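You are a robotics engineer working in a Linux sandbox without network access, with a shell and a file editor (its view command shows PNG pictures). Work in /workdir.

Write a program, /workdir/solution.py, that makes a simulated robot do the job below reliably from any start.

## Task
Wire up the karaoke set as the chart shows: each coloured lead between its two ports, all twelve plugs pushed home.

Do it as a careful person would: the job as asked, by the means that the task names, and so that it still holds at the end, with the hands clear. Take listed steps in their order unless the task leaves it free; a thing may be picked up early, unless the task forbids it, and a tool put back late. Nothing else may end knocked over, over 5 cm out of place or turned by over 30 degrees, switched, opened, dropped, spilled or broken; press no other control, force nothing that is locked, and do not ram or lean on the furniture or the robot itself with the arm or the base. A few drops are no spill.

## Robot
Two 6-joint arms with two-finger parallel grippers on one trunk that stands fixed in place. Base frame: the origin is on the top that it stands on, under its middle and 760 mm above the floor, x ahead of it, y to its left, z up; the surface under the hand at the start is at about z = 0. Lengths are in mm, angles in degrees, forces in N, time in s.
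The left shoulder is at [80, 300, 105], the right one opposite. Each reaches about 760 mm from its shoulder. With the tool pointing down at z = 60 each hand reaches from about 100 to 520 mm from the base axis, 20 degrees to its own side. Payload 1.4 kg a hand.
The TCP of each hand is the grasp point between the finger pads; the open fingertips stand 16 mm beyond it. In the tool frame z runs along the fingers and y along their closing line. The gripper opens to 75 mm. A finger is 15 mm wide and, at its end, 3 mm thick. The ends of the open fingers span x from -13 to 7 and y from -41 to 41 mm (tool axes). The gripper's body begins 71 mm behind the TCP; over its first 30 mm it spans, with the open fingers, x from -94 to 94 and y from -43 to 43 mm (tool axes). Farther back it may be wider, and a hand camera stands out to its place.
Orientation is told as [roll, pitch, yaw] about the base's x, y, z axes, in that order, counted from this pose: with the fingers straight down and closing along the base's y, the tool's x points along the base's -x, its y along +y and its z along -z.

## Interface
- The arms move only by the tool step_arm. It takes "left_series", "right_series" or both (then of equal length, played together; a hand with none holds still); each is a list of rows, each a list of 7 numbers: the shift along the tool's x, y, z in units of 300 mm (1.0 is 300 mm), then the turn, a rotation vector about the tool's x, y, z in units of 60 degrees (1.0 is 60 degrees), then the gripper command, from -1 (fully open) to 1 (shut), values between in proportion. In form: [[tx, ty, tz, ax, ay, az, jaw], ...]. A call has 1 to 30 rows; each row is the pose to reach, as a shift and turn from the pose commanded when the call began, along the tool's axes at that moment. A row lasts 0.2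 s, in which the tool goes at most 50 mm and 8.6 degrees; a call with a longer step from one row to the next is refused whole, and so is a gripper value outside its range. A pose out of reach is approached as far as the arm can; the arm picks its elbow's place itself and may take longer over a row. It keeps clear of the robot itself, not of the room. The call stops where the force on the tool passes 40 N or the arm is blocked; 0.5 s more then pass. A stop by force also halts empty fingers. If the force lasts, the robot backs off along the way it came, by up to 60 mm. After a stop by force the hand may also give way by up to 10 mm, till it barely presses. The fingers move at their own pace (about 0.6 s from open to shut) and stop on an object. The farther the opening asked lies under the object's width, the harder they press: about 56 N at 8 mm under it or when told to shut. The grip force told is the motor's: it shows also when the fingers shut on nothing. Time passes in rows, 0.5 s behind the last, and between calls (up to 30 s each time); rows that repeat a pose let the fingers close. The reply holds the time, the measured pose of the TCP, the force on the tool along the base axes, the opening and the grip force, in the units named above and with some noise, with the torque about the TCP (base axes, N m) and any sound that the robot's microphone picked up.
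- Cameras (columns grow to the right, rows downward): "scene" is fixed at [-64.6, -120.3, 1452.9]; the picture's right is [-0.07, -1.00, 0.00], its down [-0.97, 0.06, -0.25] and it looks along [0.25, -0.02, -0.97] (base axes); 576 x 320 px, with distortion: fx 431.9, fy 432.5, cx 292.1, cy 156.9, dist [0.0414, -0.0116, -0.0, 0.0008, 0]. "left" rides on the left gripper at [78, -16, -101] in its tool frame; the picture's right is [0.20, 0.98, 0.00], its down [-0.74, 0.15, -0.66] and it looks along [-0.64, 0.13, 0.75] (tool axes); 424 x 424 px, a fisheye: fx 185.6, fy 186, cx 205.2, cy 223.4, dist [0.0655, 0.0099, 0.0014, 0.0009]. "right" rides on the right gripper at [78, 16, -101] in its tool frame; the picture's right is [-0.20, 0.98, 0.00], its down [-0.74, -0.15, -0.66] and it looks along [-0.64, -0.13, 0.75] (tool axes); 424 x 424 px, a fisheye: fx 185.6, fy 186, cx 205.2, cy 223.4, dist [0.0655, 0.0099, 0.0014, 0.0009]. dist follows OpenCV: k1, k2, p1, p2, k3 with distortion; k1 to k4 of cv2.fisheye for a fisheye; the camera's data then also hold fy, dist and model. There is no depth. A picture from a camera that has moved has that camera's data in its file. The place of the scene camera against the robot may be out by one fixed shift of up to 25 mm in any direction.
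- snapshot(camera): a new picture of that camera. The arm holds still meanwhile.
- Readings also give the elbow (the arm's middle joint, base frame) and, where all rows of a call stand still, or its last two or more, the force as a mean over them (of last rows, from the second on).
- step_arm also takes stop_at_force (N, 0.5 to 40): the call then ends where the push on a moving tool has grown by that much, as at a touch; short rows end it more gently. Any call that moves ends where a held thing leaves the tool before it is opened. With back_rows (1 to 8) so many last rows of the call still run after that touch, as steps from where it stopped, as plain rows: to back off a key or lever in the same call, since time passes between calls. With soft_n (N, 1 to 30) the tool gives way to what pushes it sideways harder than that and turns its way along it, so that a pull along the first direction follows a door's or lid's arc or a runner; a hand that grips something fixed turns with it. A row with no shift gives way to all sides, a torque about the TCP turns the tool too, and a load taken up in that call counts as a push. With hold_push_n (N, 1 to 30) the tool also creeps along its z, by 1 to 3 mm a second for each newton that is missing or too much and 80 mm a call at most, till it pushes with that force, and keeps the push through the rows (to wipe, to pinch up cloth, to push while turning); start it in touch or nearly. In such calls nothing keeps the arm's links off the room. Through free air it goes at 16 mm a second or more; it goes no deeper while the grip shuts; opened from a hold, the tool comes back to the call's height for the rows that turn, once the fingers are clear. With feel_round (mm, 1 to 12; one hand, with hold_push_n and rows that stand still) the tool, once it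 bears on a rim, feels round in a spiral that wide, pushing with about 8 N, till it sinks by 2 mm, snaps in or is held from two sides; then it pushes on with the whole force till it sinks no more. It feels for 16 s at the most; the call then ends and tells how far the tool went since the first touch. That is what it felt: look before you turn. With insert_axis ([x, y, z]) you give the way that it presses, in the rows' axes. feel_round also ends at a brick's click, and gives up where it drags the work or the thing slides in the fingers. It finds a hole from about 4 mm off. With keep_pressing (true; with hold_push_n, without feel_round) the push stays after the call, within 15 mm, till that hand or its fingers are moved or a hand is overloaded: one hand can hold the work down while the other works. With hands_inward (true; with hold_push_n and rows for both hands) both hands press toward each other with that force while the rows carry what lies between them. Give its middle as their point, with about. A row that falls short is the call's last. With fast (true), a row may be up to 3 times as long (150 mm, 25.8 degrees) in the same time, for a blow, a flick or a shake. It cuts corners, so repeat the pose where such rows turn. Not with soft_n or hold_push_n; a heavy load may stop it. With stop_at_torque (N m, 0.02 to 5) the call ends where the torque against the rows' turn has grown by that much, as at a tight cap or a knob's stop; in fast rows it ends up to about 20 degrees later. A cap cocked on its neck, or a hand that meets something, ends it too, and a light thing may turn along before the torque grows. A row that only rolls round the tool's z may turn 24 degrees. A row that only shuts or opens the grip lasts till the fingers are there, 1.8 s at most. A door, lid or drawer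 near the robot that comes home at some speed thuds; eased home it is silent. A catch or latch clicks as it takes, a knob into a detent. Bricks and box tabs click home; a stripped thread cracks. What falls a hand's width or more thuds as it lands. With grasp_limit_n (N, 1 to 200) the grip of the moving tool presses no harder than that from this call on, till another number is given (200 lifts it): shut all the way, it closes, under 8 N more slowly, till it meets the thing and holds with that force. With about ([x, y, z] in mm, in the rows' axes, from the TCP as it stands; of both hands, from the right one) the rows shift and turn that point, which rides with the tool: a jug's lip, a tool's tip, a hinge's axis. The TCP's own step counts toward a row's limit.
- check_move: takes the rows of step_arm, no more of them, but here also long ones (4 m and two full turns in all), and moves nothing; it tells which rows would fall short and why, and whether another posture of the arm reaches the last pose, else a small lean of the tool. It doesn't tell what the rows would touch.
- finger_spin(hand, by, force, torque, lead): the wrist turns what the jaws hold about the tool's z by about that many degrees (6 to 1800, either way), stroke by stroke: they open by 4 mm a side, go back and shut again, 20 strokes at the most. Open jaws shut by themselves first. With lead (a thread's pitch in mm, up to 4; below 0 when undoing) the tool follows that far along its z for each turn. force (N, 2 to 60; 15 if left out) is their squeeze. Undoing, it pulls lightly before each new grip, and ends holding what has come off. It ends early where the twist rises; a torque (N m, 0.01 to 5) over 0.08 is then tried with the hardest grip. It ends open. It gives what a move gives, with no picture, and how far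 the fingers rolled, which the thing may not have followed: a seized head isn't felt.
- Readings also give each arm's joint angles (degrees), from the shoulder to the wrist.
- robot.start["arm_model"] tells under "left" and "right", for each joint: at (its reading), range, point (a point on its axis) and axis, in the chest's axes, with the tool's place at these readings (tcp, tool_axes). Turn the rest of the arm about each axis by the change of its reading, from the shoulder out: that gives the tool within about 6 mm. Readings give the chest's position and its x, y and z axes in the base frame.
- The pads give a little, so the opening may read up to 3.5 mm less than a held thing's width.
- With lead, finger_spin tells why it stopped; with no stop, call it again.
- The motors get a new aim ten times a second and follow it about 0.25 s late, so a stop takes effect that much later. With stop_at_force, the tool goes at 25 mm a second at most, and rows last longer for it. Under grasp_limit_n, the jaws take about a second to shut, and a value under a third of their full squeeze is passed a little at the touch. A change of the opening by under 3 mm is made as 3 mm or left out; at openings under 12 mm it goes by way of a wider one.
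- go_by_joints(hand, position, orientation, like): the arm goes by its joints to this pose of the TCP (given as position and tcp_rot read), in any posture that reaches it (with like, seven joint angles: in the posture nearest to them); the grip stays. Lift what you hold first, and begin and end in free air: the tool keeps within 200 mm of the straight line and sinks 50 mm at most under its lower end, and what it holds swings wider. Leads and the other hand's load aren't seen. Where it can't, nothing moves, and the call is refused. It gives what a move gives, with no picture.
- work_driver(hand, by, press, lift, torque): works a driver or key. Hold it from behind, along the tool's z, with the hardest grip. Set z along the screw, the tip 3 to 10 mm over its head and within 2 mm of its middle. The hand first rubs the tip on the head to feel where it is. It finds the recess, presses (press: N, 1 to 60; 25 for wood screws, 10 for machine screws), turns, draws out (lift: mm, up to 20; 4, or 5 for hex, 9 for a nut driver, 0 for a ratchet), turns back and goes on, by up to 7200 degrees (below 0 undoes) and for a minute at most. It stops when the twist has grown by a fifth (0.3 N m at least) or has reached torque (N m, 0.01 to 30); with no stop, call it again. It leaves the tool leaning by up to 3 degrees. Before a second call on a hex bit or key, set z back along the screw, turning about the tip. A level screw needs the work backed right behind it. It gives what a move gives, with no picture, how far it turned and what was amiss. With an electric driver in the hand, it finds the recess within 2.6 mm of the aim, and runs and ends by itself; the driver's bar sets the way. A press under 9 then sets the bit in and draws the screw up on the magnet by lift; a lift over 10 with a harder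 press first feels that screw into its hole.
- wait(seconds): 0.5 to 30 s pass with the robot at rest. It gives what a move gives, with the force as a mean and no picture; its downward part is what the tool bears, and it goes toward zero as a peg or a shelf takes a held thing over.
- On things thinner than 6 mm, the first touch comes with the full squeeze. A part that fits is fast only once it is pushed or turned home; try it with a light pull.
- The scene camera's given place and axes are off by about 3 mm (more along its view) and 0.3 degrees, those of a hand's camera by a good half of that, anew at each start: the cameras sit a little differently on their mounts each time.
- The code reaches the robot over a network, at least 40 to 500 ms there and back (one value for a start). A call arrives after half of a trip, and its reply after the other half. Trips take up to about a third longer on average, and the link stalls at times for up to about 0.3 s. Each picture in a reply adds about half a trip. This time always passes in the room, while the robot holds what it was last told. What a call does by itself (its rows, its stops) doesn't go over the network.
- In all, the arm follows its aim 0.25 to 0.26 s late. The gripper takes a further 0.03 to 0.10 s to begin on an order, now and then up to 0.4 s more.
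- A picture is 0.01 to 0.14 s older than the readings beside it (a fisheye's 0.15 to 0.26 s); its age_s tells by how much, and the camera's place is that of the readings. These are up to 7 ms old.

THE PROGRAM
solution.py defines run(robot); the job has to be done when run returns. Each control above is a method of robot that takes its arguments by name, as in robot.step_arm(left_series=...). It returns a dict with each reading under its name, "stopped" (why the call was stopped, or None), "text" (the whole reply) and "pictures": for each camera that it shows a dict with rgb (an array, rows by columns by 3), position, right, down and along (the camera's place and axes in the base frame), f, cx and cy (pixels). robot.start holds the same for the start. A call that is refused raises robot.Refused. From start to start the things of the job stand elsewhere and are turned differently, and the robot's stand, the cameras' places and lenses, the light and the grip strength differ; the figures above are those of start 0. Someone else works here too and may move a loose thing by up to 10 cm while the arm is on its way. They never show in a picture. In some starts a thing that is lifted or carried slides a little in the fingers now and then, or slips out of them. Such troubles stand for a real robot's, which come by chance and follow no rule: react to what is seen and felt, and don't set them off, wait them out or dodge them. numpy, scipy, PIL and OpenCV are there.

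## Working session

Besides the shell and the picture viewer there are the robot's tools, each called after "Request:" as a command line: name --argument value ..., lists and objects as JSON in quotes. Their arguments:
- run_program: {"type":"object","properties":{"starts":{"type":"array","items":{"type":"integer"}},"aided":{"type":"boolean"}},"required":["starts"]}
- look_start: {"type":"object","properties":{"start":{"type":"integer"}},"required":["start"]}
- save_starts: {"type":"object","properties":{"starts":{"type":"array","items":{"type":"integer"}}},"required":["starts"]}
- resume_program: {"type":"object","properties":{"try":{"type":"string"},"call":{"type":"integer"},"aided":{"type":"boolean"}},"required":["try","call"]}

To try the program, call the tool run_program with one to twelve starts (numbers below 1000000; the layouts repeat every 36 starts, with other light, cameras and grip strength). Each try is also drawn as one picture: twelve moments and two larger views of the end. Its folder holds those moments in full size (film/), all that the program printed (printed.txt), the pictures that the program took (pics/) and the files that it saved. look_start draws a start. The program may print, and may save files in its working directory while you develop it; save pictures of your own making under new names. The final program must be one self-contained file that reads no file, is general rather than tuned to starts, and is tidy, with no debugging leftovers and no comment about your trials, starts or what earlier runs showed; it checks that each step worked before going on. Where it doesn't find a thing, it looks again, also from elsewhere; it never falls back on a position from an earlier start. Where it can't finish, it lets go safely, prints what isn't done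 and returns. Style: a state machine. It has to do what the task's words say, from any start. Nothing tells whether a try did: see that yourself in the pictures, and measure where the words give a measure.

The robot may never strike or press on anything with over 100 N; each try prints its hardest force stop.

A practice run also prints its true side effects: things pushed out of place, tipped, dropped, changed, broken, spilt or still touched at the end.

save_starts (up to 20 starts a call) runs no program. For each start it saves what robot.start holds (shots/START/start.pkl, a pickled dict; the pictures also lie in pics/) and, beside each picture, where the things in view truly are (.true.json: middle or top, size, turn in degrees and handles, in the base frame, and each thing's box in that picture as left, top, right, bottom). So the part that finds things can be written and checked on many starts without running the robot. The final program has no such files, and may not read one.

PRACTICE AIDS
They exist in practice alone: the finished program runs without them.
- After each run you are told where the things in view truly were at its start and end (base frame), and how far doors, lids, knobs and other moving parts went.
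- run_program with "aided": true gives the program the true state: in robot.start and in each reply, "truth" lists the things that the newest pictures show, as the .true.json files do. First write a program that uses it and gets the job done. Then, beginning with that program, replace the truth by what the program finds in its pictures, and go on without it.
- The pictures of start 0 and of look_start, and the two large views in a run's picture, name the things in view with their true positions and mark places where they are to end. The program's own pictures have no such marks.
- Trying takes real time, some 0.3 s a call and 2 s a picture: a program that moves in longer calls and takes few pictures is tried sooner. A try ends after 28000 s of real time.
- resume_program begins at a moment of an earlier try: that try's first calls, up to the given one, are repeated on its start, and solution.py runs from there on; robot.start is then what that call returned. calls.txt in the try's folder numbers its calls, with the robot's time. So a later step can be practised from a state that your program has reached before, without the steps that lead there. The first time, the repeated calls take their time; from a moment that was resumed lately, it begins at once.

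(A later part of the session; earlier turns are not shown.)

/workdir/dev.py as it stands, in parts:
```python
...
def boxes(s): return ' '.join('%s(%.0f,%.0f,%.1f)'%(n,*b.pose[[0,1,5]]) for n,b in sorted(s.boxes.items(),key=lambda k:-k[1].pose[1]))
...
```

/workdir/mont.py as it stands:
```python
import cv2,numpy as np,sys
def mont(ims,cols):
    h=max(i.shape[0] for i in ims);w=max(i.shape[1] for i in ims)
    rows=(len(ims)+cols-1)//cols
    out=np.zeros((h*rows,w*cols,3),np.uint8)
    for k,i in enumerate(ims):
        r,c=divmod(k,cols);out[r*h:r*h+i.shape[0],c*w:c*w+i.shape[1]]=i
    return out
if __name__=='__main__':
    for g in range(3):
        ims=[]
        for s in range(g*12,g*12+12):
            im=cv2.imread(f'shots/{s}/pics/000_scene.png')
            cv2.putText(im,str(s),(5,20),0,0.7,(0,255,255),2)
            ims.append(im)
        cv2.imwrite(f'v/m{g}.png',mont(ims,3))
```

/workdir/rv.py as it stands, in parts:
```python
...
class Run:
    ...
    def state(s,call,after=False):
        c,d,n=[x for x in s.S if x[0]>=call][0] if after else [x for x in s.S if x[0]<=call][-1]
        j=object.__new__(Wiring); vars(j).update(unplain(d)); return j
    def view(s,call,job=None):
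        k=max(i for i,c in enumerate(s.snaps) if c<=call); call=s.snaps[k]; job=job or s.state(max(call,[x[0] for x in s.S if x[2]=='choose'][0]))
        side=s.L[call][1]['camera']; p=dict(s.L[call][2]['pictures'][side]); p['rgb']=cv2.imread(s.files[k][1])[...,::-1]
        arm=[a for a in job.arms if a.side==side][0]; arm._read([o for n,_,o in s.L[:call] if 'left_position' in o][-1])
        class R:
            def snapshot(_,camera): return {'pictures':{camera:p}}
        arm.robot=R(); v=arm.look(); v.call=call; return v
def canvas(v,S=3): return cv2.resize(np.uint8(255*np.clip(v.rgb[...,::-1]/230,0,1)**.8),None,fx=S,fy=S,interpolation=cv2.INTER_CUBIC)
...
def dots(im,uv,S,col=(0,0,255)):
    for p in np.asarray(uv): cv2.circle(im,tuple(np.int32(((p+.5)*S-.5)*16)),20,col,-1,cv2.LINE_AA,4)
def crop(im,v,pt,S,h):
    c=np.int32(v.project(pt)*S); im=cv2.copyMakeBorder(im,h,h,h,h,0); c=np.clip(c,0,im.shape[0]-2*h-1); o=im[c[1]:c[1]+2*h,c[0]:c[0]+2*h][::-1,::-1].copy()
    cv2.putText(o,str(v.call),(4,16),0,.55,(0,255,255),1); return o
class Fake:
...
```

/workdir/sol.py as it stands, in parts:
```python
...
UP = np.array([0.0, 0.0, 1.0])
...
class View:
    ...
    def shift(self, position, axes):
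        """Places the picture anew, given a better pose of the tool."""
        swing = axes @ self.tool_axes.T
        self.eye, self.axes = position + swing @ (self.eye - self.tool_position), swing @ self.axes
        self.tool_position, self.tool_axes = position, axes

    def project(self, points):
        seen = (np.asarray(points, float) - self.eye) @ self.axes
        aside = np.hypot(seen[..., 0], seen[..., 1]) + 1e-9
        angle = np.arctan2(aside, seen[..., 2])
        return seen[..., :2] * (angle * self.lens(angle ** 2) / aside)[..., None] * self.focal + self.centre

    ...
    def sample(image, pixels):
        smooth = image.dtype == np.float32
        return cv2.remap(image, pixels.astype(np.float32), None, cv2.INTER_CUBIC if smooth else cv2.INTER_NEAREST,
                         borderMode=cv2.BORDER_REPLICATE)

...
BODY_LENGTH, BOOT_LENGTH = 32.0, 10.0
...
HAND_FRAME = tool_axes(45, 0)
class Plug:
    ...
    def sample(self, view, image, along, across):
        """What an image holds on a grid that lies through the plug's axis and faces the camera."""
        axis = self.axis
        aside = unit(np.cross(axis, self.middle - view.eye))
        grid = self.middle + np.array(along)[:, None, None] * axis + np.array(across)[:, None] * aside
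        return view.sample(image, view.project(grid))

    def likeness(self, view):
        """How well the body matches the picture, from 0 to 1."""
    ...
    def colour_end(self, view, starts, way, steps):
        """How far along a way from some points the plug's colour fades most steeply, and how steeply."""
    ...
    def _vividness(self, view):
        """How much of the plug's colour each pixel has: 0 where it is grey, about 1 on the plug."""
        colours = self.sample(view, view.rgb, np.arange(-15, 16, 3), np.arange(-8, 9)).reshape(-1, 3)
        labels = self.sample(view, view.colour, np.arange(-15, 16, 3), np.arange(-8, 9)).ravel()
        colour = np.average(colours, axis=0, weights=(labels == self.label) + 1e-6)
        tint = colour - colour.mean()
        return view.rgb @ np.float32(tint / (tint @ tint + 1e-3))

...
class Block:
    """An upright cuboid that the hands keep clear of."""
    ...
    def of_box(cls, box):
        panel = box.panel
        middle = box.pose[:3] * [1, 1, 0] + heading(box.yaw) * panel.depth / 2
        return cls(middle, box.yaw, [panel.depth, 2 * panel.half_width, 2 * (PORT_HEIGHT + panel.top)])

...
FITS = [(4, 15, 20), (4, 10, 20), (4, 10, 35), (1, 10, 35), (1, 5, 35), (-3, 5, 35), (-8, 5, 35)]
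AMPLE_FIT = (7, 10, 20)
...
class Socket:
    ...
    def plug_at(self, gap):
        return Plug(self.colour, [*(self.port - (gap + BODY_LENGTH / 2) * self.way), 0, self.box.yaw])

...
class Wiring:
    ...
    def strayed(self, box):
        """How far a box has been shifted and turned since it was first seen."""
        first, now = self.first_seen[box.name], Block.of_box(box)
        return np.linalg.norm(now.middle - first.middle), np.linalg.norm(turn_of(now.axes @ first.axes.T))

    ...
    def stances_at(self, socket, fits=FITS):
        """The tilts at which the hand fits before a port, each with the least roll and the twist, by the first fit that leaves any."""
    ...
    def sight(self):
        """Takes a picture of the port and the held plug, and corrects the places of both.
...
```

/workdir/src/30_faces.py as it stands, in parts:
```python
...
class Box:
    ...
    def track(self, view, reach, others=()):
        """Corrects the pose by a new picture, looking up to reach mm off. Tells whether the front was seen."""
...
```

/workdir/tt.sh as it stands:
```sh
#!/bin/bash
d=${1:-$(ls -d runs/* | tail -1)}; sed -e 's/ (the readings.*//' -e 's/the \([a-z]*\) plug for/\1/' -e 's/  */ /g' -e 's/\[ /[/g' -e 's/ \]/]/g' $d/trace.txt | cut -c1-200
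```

View /workdir/v/a.png

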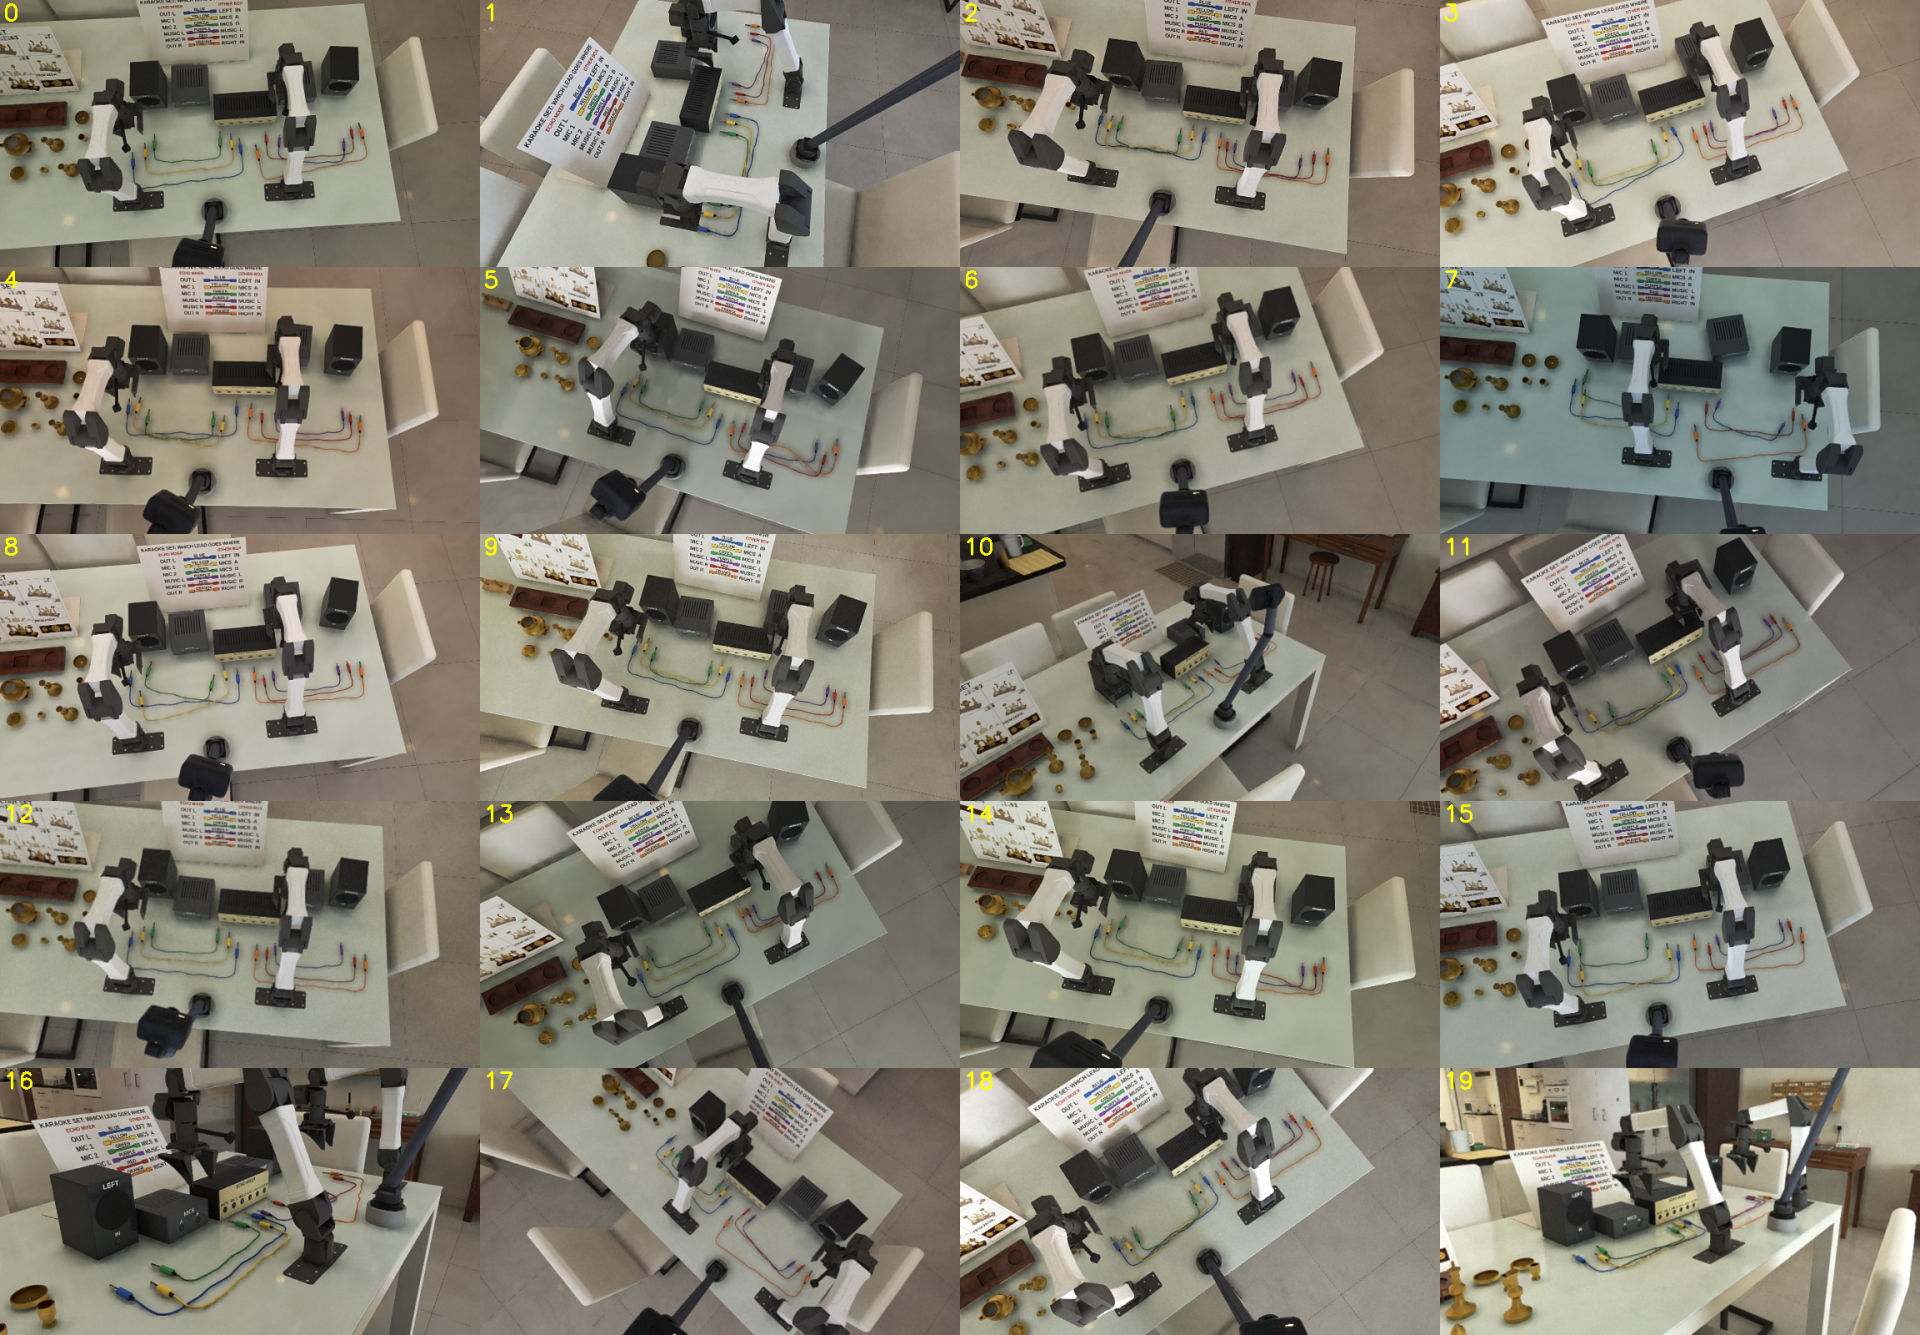

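View /workdir/v/b.png

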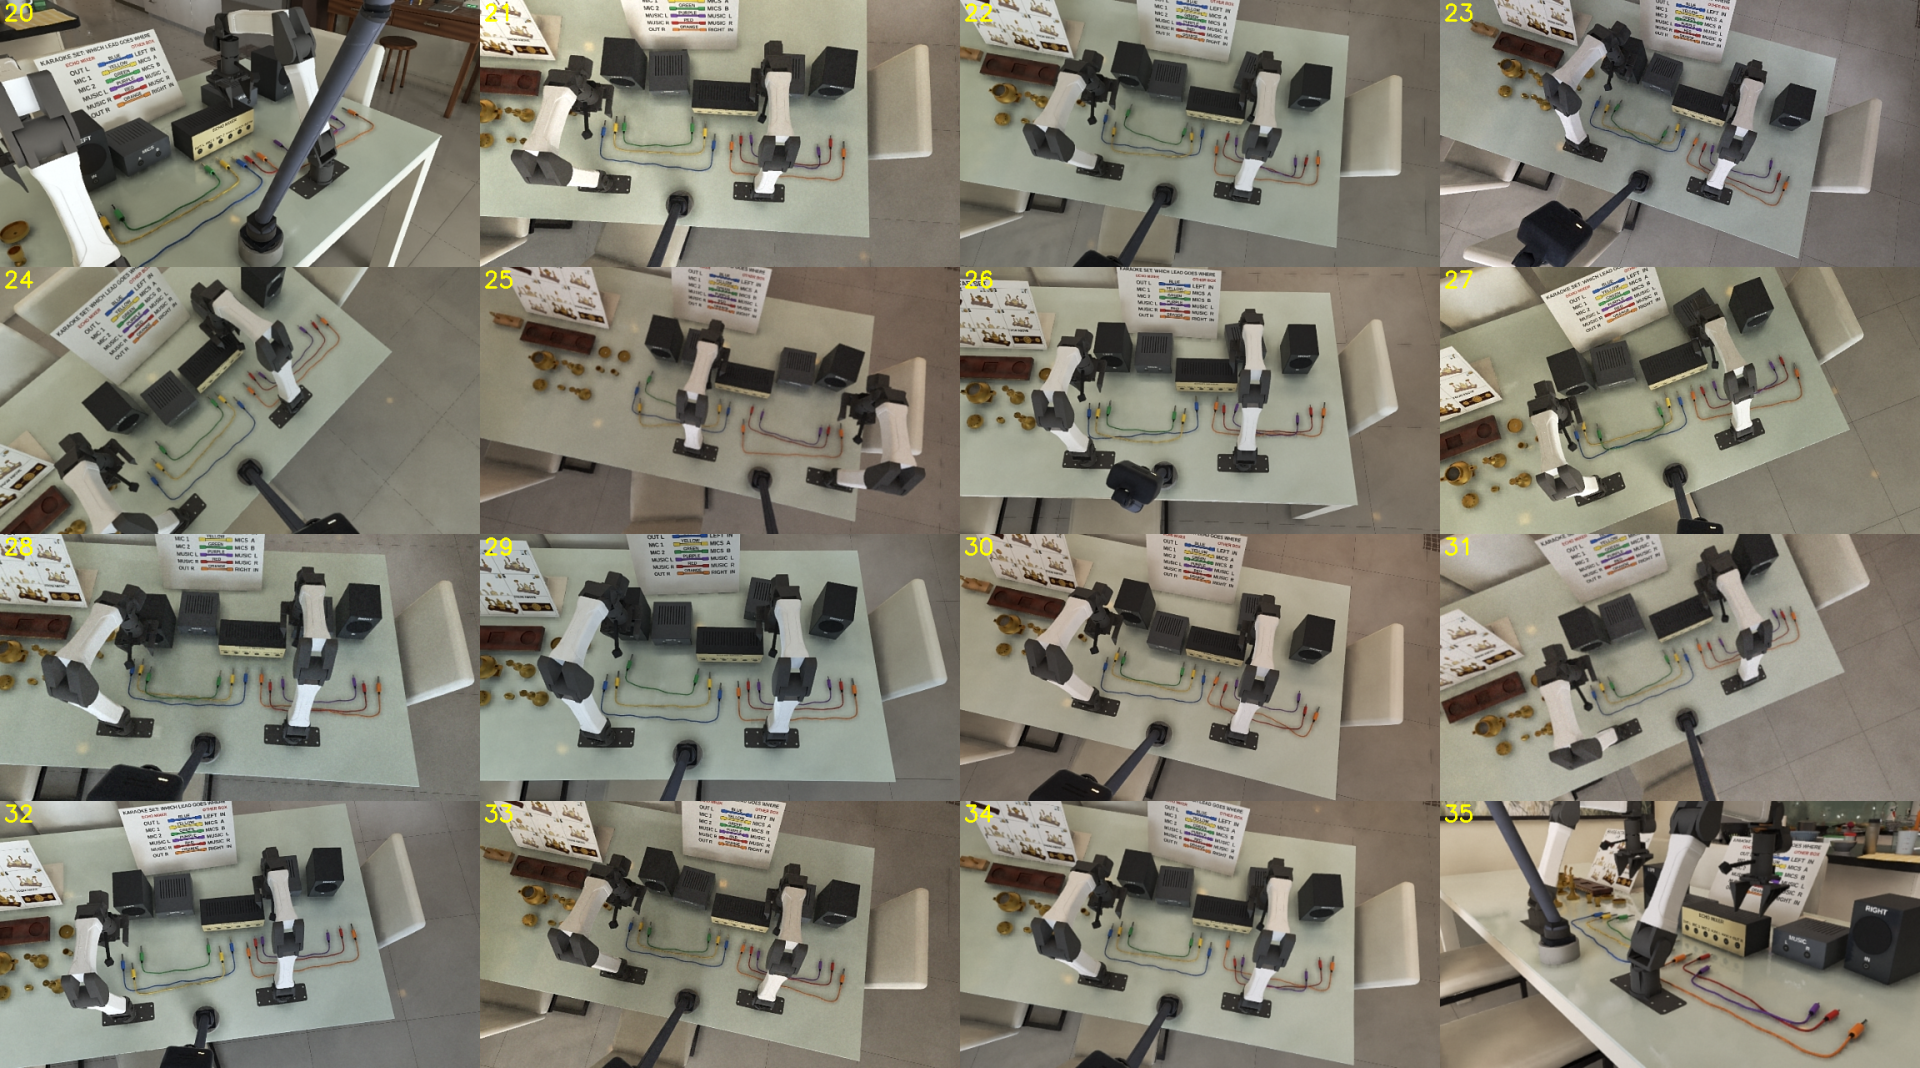

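```bash
cd /workdir && cat > t52.py <<'EOF'
from rv import *
R=Run('046_start89'); j=R.state(74)
def setb(n,x,y,yaw): j.boxes[n].pose=np.array([x,y,30,0,0,yaw],float)
setb('MIXER',357.7,149.6,.5); setb('RIGHT',454,-238.6,-5.2); setb('MICS',361,382,-4.4); setb('MUSIC',538,46,-9)
first=Block.of_box(j.boxes['MUSIC']); j.first_seen['MUSIC']=first
for a in j.arms: a.robot=Fake()
so=[s for s in j.sockets if s.box.name=='MUSIC']
for side in (1,0):
  j.arm_for=lambda s,p=None:j.arms[side]
  print(j.arms[side].side)
  for pose in [(538,46,-9),(576,11,14.7),(572,8,13),(568,4,11),(575,4,15),(570,-4,15),(580,8,17),(565,-10,15)]:
    setb('MUSIC',*pose)
    out=[]
    for s in so:
        for f in [AMPLE_FIT]+FITS:
            st=j.stances_at(s,[f])
            if st: out.append((f,st)); break
        else: out.append(None)
    print(pose,np.array(j.strayed(j.boxes['MUSIC'])),out[0],'|',out[1] and out[1][0])
EOF
python t52.py
```

```text
right
(538, 46, -9) [0. 0.] None | None
(576, 11, 14.7) [37.6 23.7] ((1, 5, 35), [(39, 30, 5), (42, 35, 5)]) | (7, 10, 20)
(572, 8, 13) [35.7 22. ] ((1, 5, 35), [(39, 35, 5)]) | (7, 10, 20)
(568, 4, 11) [35.4 20. ] ((1, 5, 35), [(39, 35, 5)]) | (7, 10, 20)
(575, 4, 15) [38.6 24. ] ((4, 10, 35), [(39, 25, 10), (42, 30, 10)]) | (7, 10, 20)
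(570, -4, 15) [38.3 24. ] ((4, 10, 20), [(39, 20, 10)]) | (7, 10, 20)
(580, 8, 17) [40.9 26. ] ((4, 10, 35), [(39, 25, 10), (46, 30, 10), (42, 30, 10)]) | (7, 10, 20)
(565, -10, 15) [38.7 24. ] ((4, 10, 20), [(39, 20, 10)]) | (7, 10, 20)
left
(538, 46, -9) [0. 0.] None | None
(576, 11, 14.7) [37.6 23.7] ((4, 10, 35), [(39, 30, 10)]) | (7, 10, 20)
(572, 8, 13) [35.7 22. ] ((1, 10, 35), [(42, 30, 10), (39, 30, 10)]) | (7, 10, 20)
(568, 4, 11) [35.4 20. ] ((1, 10, 35), [(42, 30, 10), (39, 30, 10), (46, 35, 10)]) | (7, 10, 20)
(575, 4, 15) [38.6 24. ] ((4, 10, 35), [(39, 25, 10), (46, 30, 10), (42, 30, 10)]) | (7, 10, 20)
(570, -4, 15) [38.3 24. ] ((4, 10, 20), [(39, 20, 10)]) | (7, 10, 20)
(580, 8, 17) [40.9 26. ] ((4, 10, 35), [(39, 25, 10), (46, 30, 10), (42, 30, 10)]) | (7, 10, 20)
(565, -10, 15) [38.7 24. ] ((4, 10, 20), [(39, 20, 10)]) | (7, 10, 20)
```

```bash
cd /workdir && ./tt.sh runs/046_start138 | awk '$1>=357 && $1<=528' | grep -v "T[0-9]" | cut -c1-120 | grep -vE "seen|P2.0" | head -90; cat t21.py
```

```text
 357 PICK purple MIXER MUSIC L right tilt 46 0 15 8.0 [306.6 -309.3 5. -2.5 -7.7] spot None
 364 hold [15.8 0.2 -9. -2.4 0.] 11.0 f [-0. -0. 2.]
 365 CARRY purple MIXER MUSIC L right
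 371 gap 15.8 side 2.0 up -21.5 box [360.4 -149.4 30.2 0.3] held [0. -9.2 -3. -0.] f [0. -1. 0.]
 371 ENTER purple MIXER MUSIC L right
 373 gap 9.3 side 0.8 up -1.0 box [360.6 -149.2 29.7 0.3] held [0.3 -9.1 -1.2 -0.] f [-0. -2. -2.]
 375 gap 4.7 side -2.0 up -2.1 box [360.8 -149.8 29.7 0.2] held [0.3 -8.8 0.4 -0.] f [0. 2. -0.]
 377 gap 5.3 side 1.1 up -1.3 box [361. -150. 29.5 0.2] held [0.3 -8.5 2.3 -0.] f [-1. -1. 0.]
 379 gap 0.1 side 0.6 up 2.0 box [361.1 -150.3 29.4 0.1] held [0.1 -8.5 2.3 -0.] f [-0. 0. -0.]
 381 gap 0.1 side 0.1 up 0.5 box [361.5 -150.3 29.9 0.1] held [-0.3 -8. 2.3 -0.] f [-4. -1. 2.]
 382 P3.5 > -0.1 side 0.1 up 0.7 f [-5. -1. 1.]
 382 PUSH purple MIXER MUSIC L right
 388 BACK_OFF purple MIXER MUSIC L right
 391 gap 9.2 side -2.3 up -1.2 box [360.9 -150.2 29.6 0.1] held [0. -8.4 2.3 -0.] f [2. 1. -0.]
 391 ENTER purple MIXER MUSIC L right
 393 gap 8.7 side -0.8 up -0.9 box [360.9 -150.2 29.7 0.1] held [0.2 -8.1 2.3 -0.] f [0. 0. -1.]
 395 gap 5.6 side -0.7 up -2.7 box [361. -150.2 29.6 0.1] held [0.2 -7.3 4.2 -0.] f [-2. -1. 0.]
 397 gap 4.6 side -1.1 up -0.6 box [360.6 -150.1 29.7 0.3] held [0.1 -7.4 4.2 -0.] f [0. 1. 1.]
 399 gap -0.1 side 0.4 up 0.1 box [360.7 -149.7 29.5 0.3] held [0.1 -7.8 4.2 -0.] f [1. -0. -0.]
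 401 gap -0.2 side 0.7 up -0.3 box [361.1 -149.8 29.7 0.2] held [0.3 -7.8 4.2 -0.] f [-0. 1. 0.]
 402 P3.5 > -0.6 side 1.1 up -0.3 f [-5. -2. -1.]
 402 PUSH purple MIXER MUSIC L right
 408 BACK_OFF purple MIXER MUSIC L right
 411 gap 14.0 side -0.1 up 0.0 box [361.1 -150.3 29.6 0.1] held [0.5 -7.9 4.2 -0.] f [0. 1. -0.]
 411 ENTER purple MIXER MUSIC L right
 413 gap 9.3 side 0.8 up -1.3 box [360.9 -150.1 29.8 0.2] held [0.2 -7.6 4.2 -0.] f [2. 1. 0.]
 415 gap 6.2 side 0.4 up -1.5 box [360.4 -149.6 29.7 0.3] held [-0. -7.8 4.2 -0.] f [-0. 0. -0.]
 417 gap 0.2 side -1.1 up -1.4 box [361.1 -150. 29.6 0.3] held [0.2 -7.7 4.2 -0.] f [-0. 0. -0.]
 419 gap -0.1 side 0.3 up -3.1 box [361.5 -150.2 30. 0.2] held [0.3 -7.2 5.4 -0.] f [-1. 0. 0.]
 420 P3.5 > -0.6 side 0.7 up -3.1 f [-4. -2. 0.]
 420 PUSH purple MIXER MUSIC L right
 426 BACK_OFF purple MIXER MUSIC L right
 429 gap 13.8 side 0.5 up -3.0 box [361. -150.5 29.7 0.1] held [0.1 -7.5 5.4 -0.] f [1. 3. 0.]
 429 ENTER purple MIXER MUSIC L right
 431 gap 9.6 side 2.2 up 1.7 box [360.8 -149.4 29.7 0.3] held [0.4 -7.5 5.4 -0.] f [-1. -0. -0.]
 433 gap 5.7 side -1.3 up 1.0 box [361.1 -150. 29.5 0.2] held [0. -7.4 5.4 -0.] f [0. 0. 0.]
 435 gap -0.2 side 0.3 up 2.4 box [361.6 -150.2 29.5 0.2] held [0.3 -7.3 5.4 -0.] f [-1. 0. -0.]
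 437 gap -0.2 side 0.8 up 1.0 box [361.7 -150.2 29.7 0.1] held [0.4 -7.2 5.4 -0.] f [-2. -0. 0.]
 438 P3.5 > -0.4 side 0.9 up 0.8 f [-4. -1. -1.]
 438 PUSH purple MIXER MUSIC L right
 444 BACK_OFF purple MIXER MUSIC L right
 444 TROUBLE purple MIXER MUSIC L did not find its hole
 444 RECOVER purple MIXER MUSIC L right
 446 LAY_DOWN purple MIXER MUSIC L right
 452 LOCATE purple MIXER MUSIC L right
 456 PICK purple MIXER MUSIC L right tilt 46 0 15 8.0 [306.3 -308. 4.9 -2.8 -13.3] spot None
 464 hold [15.9 0.4 -9.1 -1.2 0.] 10.8 f [0. -0. 2.]
 465 CARRY purple MIXER MUSIC L right
 471 gap 13.3 side 2.4 up -23.4 box [360.5 -149.5 30. 0.4] held [0.1 -9.3 -1.7 -0.] f [-0. 0. 2.]
 471 ENTER purple MIXER MUSIC L right
 473 gap 9.3 side -0.4 up -1.4 box [361.4 -149.9 29.7 0.2] held [0.4 -8.7 0.2 -0.] f [-1. -1. 1.]
 475 gap 4.6 side -2.3 up -2.3 box [360.8 -149.2 29.7 0.3] held [0.1 -8.4 1.5 -0.] f [-1. 0. -1.]
 477 gap 4.7 side -1.5 up -2.2 box [360.8 -149.4 29.6 0.3] held [0.3 -7.9 3.1 -0.] f [0. -0. 0.]
 479 gap -1.0 side -1.5 up 1.9 box [360.9 -149.7 29.4 0.2] held [0.3 -8. 3.1 -0.] f [-2. -0. -1.]
 481 gap -0.6 side -1.1 up -0.1 box [361.6 -149.8 29.5 0.2] held [0.1 -8.3 3.1 -0.] f [-1. -1. 2.]
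 482 P3.5 > -1.1 side -0.6 up -0.2 f [-5. -1. -0.]
 482 PUSH purple MIXER MUSIC L right
 488 BACK_OFF purple MIXER MUSIC L right
 491 gap 10.8 side -1.7 up -0.6 box [361.2 -150.3 29.8 0.2] held [0.1 -7.8 3.1 -0.] f [1. 1. -0.]
 491 ENTER purple MIXER MUSIC L right
 493 gap 6.7 side 1.0 up -1.4 box [361. -150.2 29.7 0.2] held [-0. -8.2 3.1 -0.] f [-1. 1. -0.]
 495 gap 5.6 side 1.8 up -0.0 box [361.1 -150. 29.5 0.2] held [0.2 -7.9 3.1 -0.] f [-0. 1. 0.]
 497 gap -0.8 side 2.3 up 0.9 box [361.3 -150. 29.7 0.3] held [0.1 -8. 3.1 -0.] f [-0. 1. -2.]
 499 gap -0.8 side 2.3 up 0.3 box [361.7 -150.4 30. 0.2] held [-0. -8. 3.1 -0.] f [-2. 0. -1.]
 500 P3.5 > -1.1 side 2.2 up -0.1 f [-3. -0. -0.]
 500 PUSH purple MIXER MUSIC L right
 506 BACK_OFF purple MIXER MUSIC L right
 509 gap 12.4 side 0.7 up -1.4 box [361.3 -150.4 29.8 0.2] held [0.1 -7.8 3.1 -0.] f [0. 2. 0.]
 509 ENTER purple MIXER MUSIC L right
 511 gap 7.9 side 0.2 up -3.9 box [361. -149.9 29.8 0.3] held [-0.2 -7.6 4.5 -0.] f [-1. -0. -1.]
 513 gap 5.8 side 0.6 up -3.3 box [360.8 -149.3 29.7 0.4] held [0.3 -7.5 4.5 -0.] f [0. -1. 0.]
 515 gap -1.2 side 0.1 up -4.2 box [361.3 -149.8 29.6 0.3] held [0. -7.3 5.2 -0.] f [-1. -1. 0.]
 517 gap -3.5 side -0.2 up -5.2 box [362. -150.3 29.6 0.1] held [0.1 -7.6 4.8 -0.] f [-2. -1. -1.]
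 518 P3.5 > -4.8 side -0.1 up -5.0 f [-5. -1. -0.]
 518 PUSH purple MIXER MUSIC L right
 527 ! None snap []
from rv import *
import sys
R=Run(sys.argv[1]); ims=[]
for c in map(int,sys.argv[2:]):
    j=R.state(c,after=False); 
    if j.held is None: j=R.state(c,after=True)
    v=R.view(c,j); h=j.held; S=4; im=canvas(v,S)
    w=copy.copy(v); w.shift(np.zeros(3),HAND_FRAME)
    a,o,t=h._outline(w,h.pose); dots(im,w.project(h.middle+a[:,None]*h.axis+o),S)
    ims.append(crop(im,w,h.middle,S,210)); g=copy.copy(h); print(v.call,h.pose,g.track(v,6),g.pose,j.arm.opening)
cv2.imwrite('v/a.png',mont(ims,3))
```

```bash
cd /workdir && cat > t53.py <<'EOF'
from rv import *
import sys
R=Run(sys.argv[1]); ims=[]
for c in map(int,sys.argv[2:]):
    j=R.state(c,after=False); 
    if j.held is None: j=R.state(c,after=True)
    v=R.view(c,j); h=j.held; S=9; im=canvas(v,S)
    w=copy.copy(v); w.shift(np.zeros(3),HAND_FRAME)
    h.track(v,6); rear=h.rear; sight=rear+h.radius*UP-w.eye
    starts=[rear+[BODY_LENGTH,a,h.radius] for a in (-1.5,0,1.5)]; steps=np.arange(BODY_LENGTH*sight[2]/sight[0]+2,5,.25)
    px=w.project(np.array(starts)[:,None]+steps[:,None]*UP); viv=h._vividness(w); prof=w.sample(viv,px).mean(0)
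    print(v.call,h.pose,np.array(h.colour_end(w,starts,UP,steps)).round(2).tolist(),'from %.1f'%steps[0],(prof[::4]*100).astype(int))
    dots(im,w.project(np.array(starts)),S)
    ims.append(crop(im,w,h.middle+[5,0,0],S,230))
cv2.imwrite('v/a.png',mont(ims,3))
EOF
python t53.py 046_start138 371 373 375 377 395 419
```

```text
371 [15.8  0.  -9.3 -3.  -0. ] [-1.38, 0.42] from -3.0 [ 28  -3 -44 -68 -78 -81 -84 -85 -87]
373 [15.8  0.3 -9.1 -1.2 -0. ] [2.49, 0.24] from -3.1 [ 34  23  13   4  -7 -24 -47 -67 -76]
375 [15.8  0.1 -9.1 -0.9 -0. ] [3.25, 0.26] from -3.1 [ 31  20  10   5   0 -10 -31 -55 -69]
377 [15.8  0.1 -9.1 -0.4 -0. ] [4.42, 0.23] from -3.1 [ 30  20  10   6   4   3  -3 -19 -41]
395 [15.8  0.2 -7.4  4.1 -0. ] [4.71, 0.28] from -3.1 [ 31  20  11   4   5   6   4  -3 -27]
419 [15.8  0.3 -7.6  4.2 -0. ] [-2.56, 0.13] from -3.1 [ 33  22  12   5   4   7   6  -1 -22]
```

View /workdir/v/a.png

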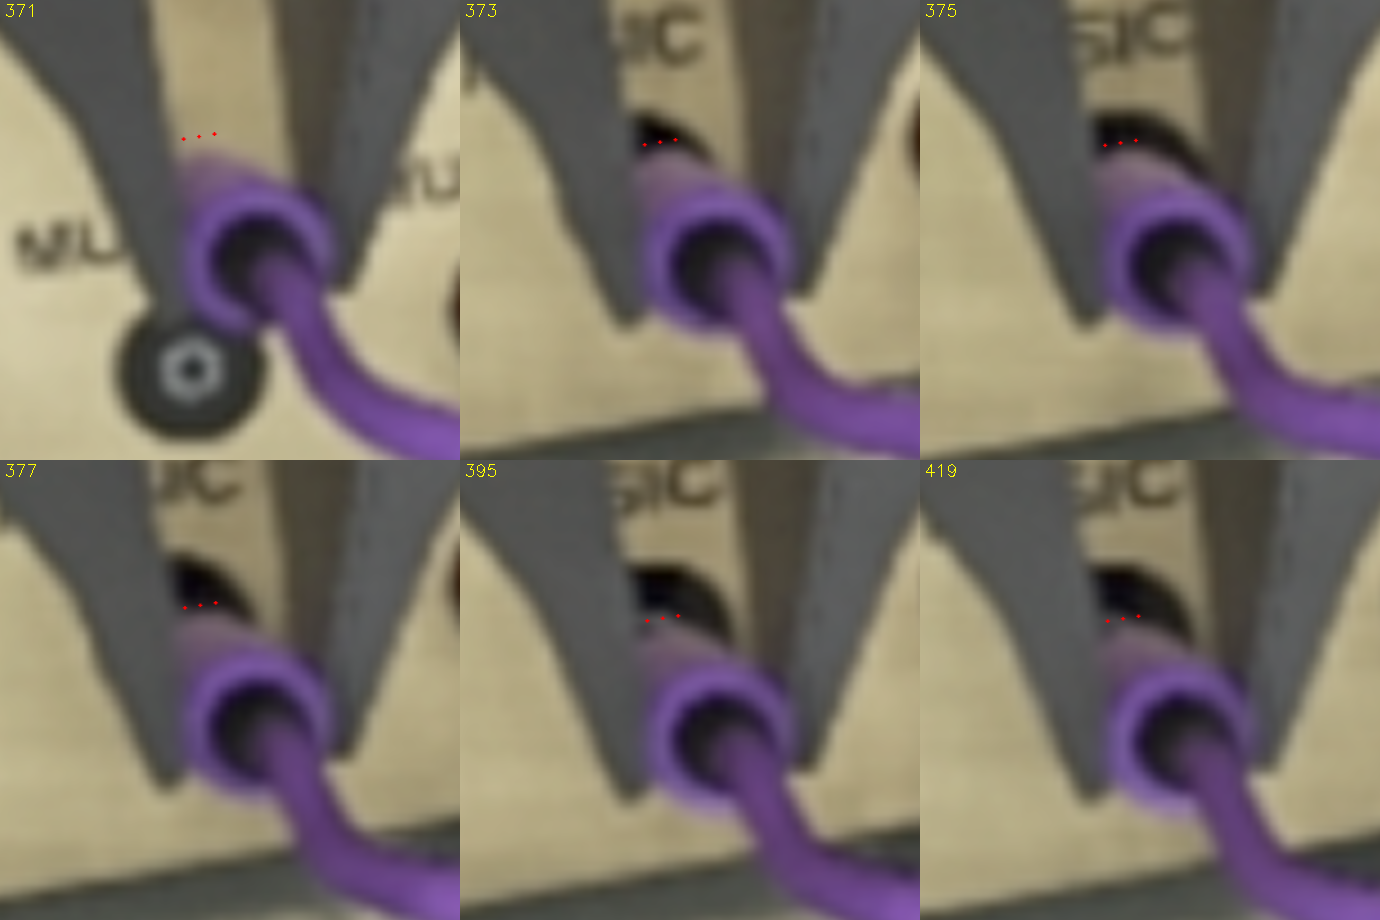

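```bash
cd /workdir && cat > t54.py <<'EOF'
# collect vividness profiles of held plugs (sight) and of seated plugs (measure)
from rv import *
import sys,re
out=[]; meas=[]
for name in sys.argv[2:]:
    R=Run(name); grasp=0
    L=open(R.d+'/trace.txt').read().split('\n')
    for l in L:
        m=re.match(r'\s*(\d+)\s+(hold|gap|measure)(.*)',l)
        if not m: continue
        c=int(m[1])
        if m[2]=='hold': grasp=c; continue
        j=R.state(c-1)
        if m[2]=='gap':
            if j.held is None: j=R.state(c,after=True)
            if j.held is None: continue
            v=R.view(c,j); h=j.held; w=copy.copy(v); w.shift(np.zeros(3),HAND_FRAME)
            if not h.track(v,6): continue
            rear=h.rear; sight=rear+h.radius*UP-w.eye
            starts=[rear+[BODY_LENGTH,a,h.radius] for a in (-1.5,0,1.5)]; steps=np.arange(BODY_LENGTH*sight[2]/sight[0]+2,5,.25)
            px=w.project(np.array(starts)[:,None]+steps[:,None]*UP)
            out.append((name,grasp,c,h.colour,j.socket.box.name,float(m[3].split()[0]),steps,w.sample(h._vividness(w),px).mean(0),w.sample(w.rgb,px).mean(0)))
        else:
            v=R.view(c,j); j2=R.state(c,after=True); lab=' '.join(m[3].split()[:2]) if m[3].split()[1] not in('True','False') else m[3].split()[0]
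            s=[s for s in j2.sockets if s.label==lab and s.box is j2.socket.box] or [s for s in j2.sockets if s.label==lab and s.box.name==j.socket.box.name]
            if not s: continue
            s=s[0]; trials=[s.plug_at(g) for g in np.arange(0,s.plug_at(0).pin+1,2)]; p=max(trials,key=lambda t:t.likeness(v))
            ridge=[p.middle+p.radius*UP+a*s.left for a in(-1.5,0,1.5)]; steps=np.arange(6,26,.25)
            px=v.project(np.array(ridge)[:,None]+steps[:,None]*s.way)
            meas.append((name,c,s.colour,s.box.name,s.home,(s.port-p.middle)@s.way,steps,v.sample(p._vividness(v),px).mean(0)))
pickle.dump((out,meas),open(sys.argv[1],'wb')); print(len(out),len(meas))
EOF
(python t54.py p1.pkl 046_start138 046_start89 046_start61 041_start62 041_start52 041_start94 041_start66 & python t54.py p2.pkl 045_start102 045_start46 045_start53 045_start56 040_start37 040_start39 040_start79; wait)
```

```text
482 206
490 217
```

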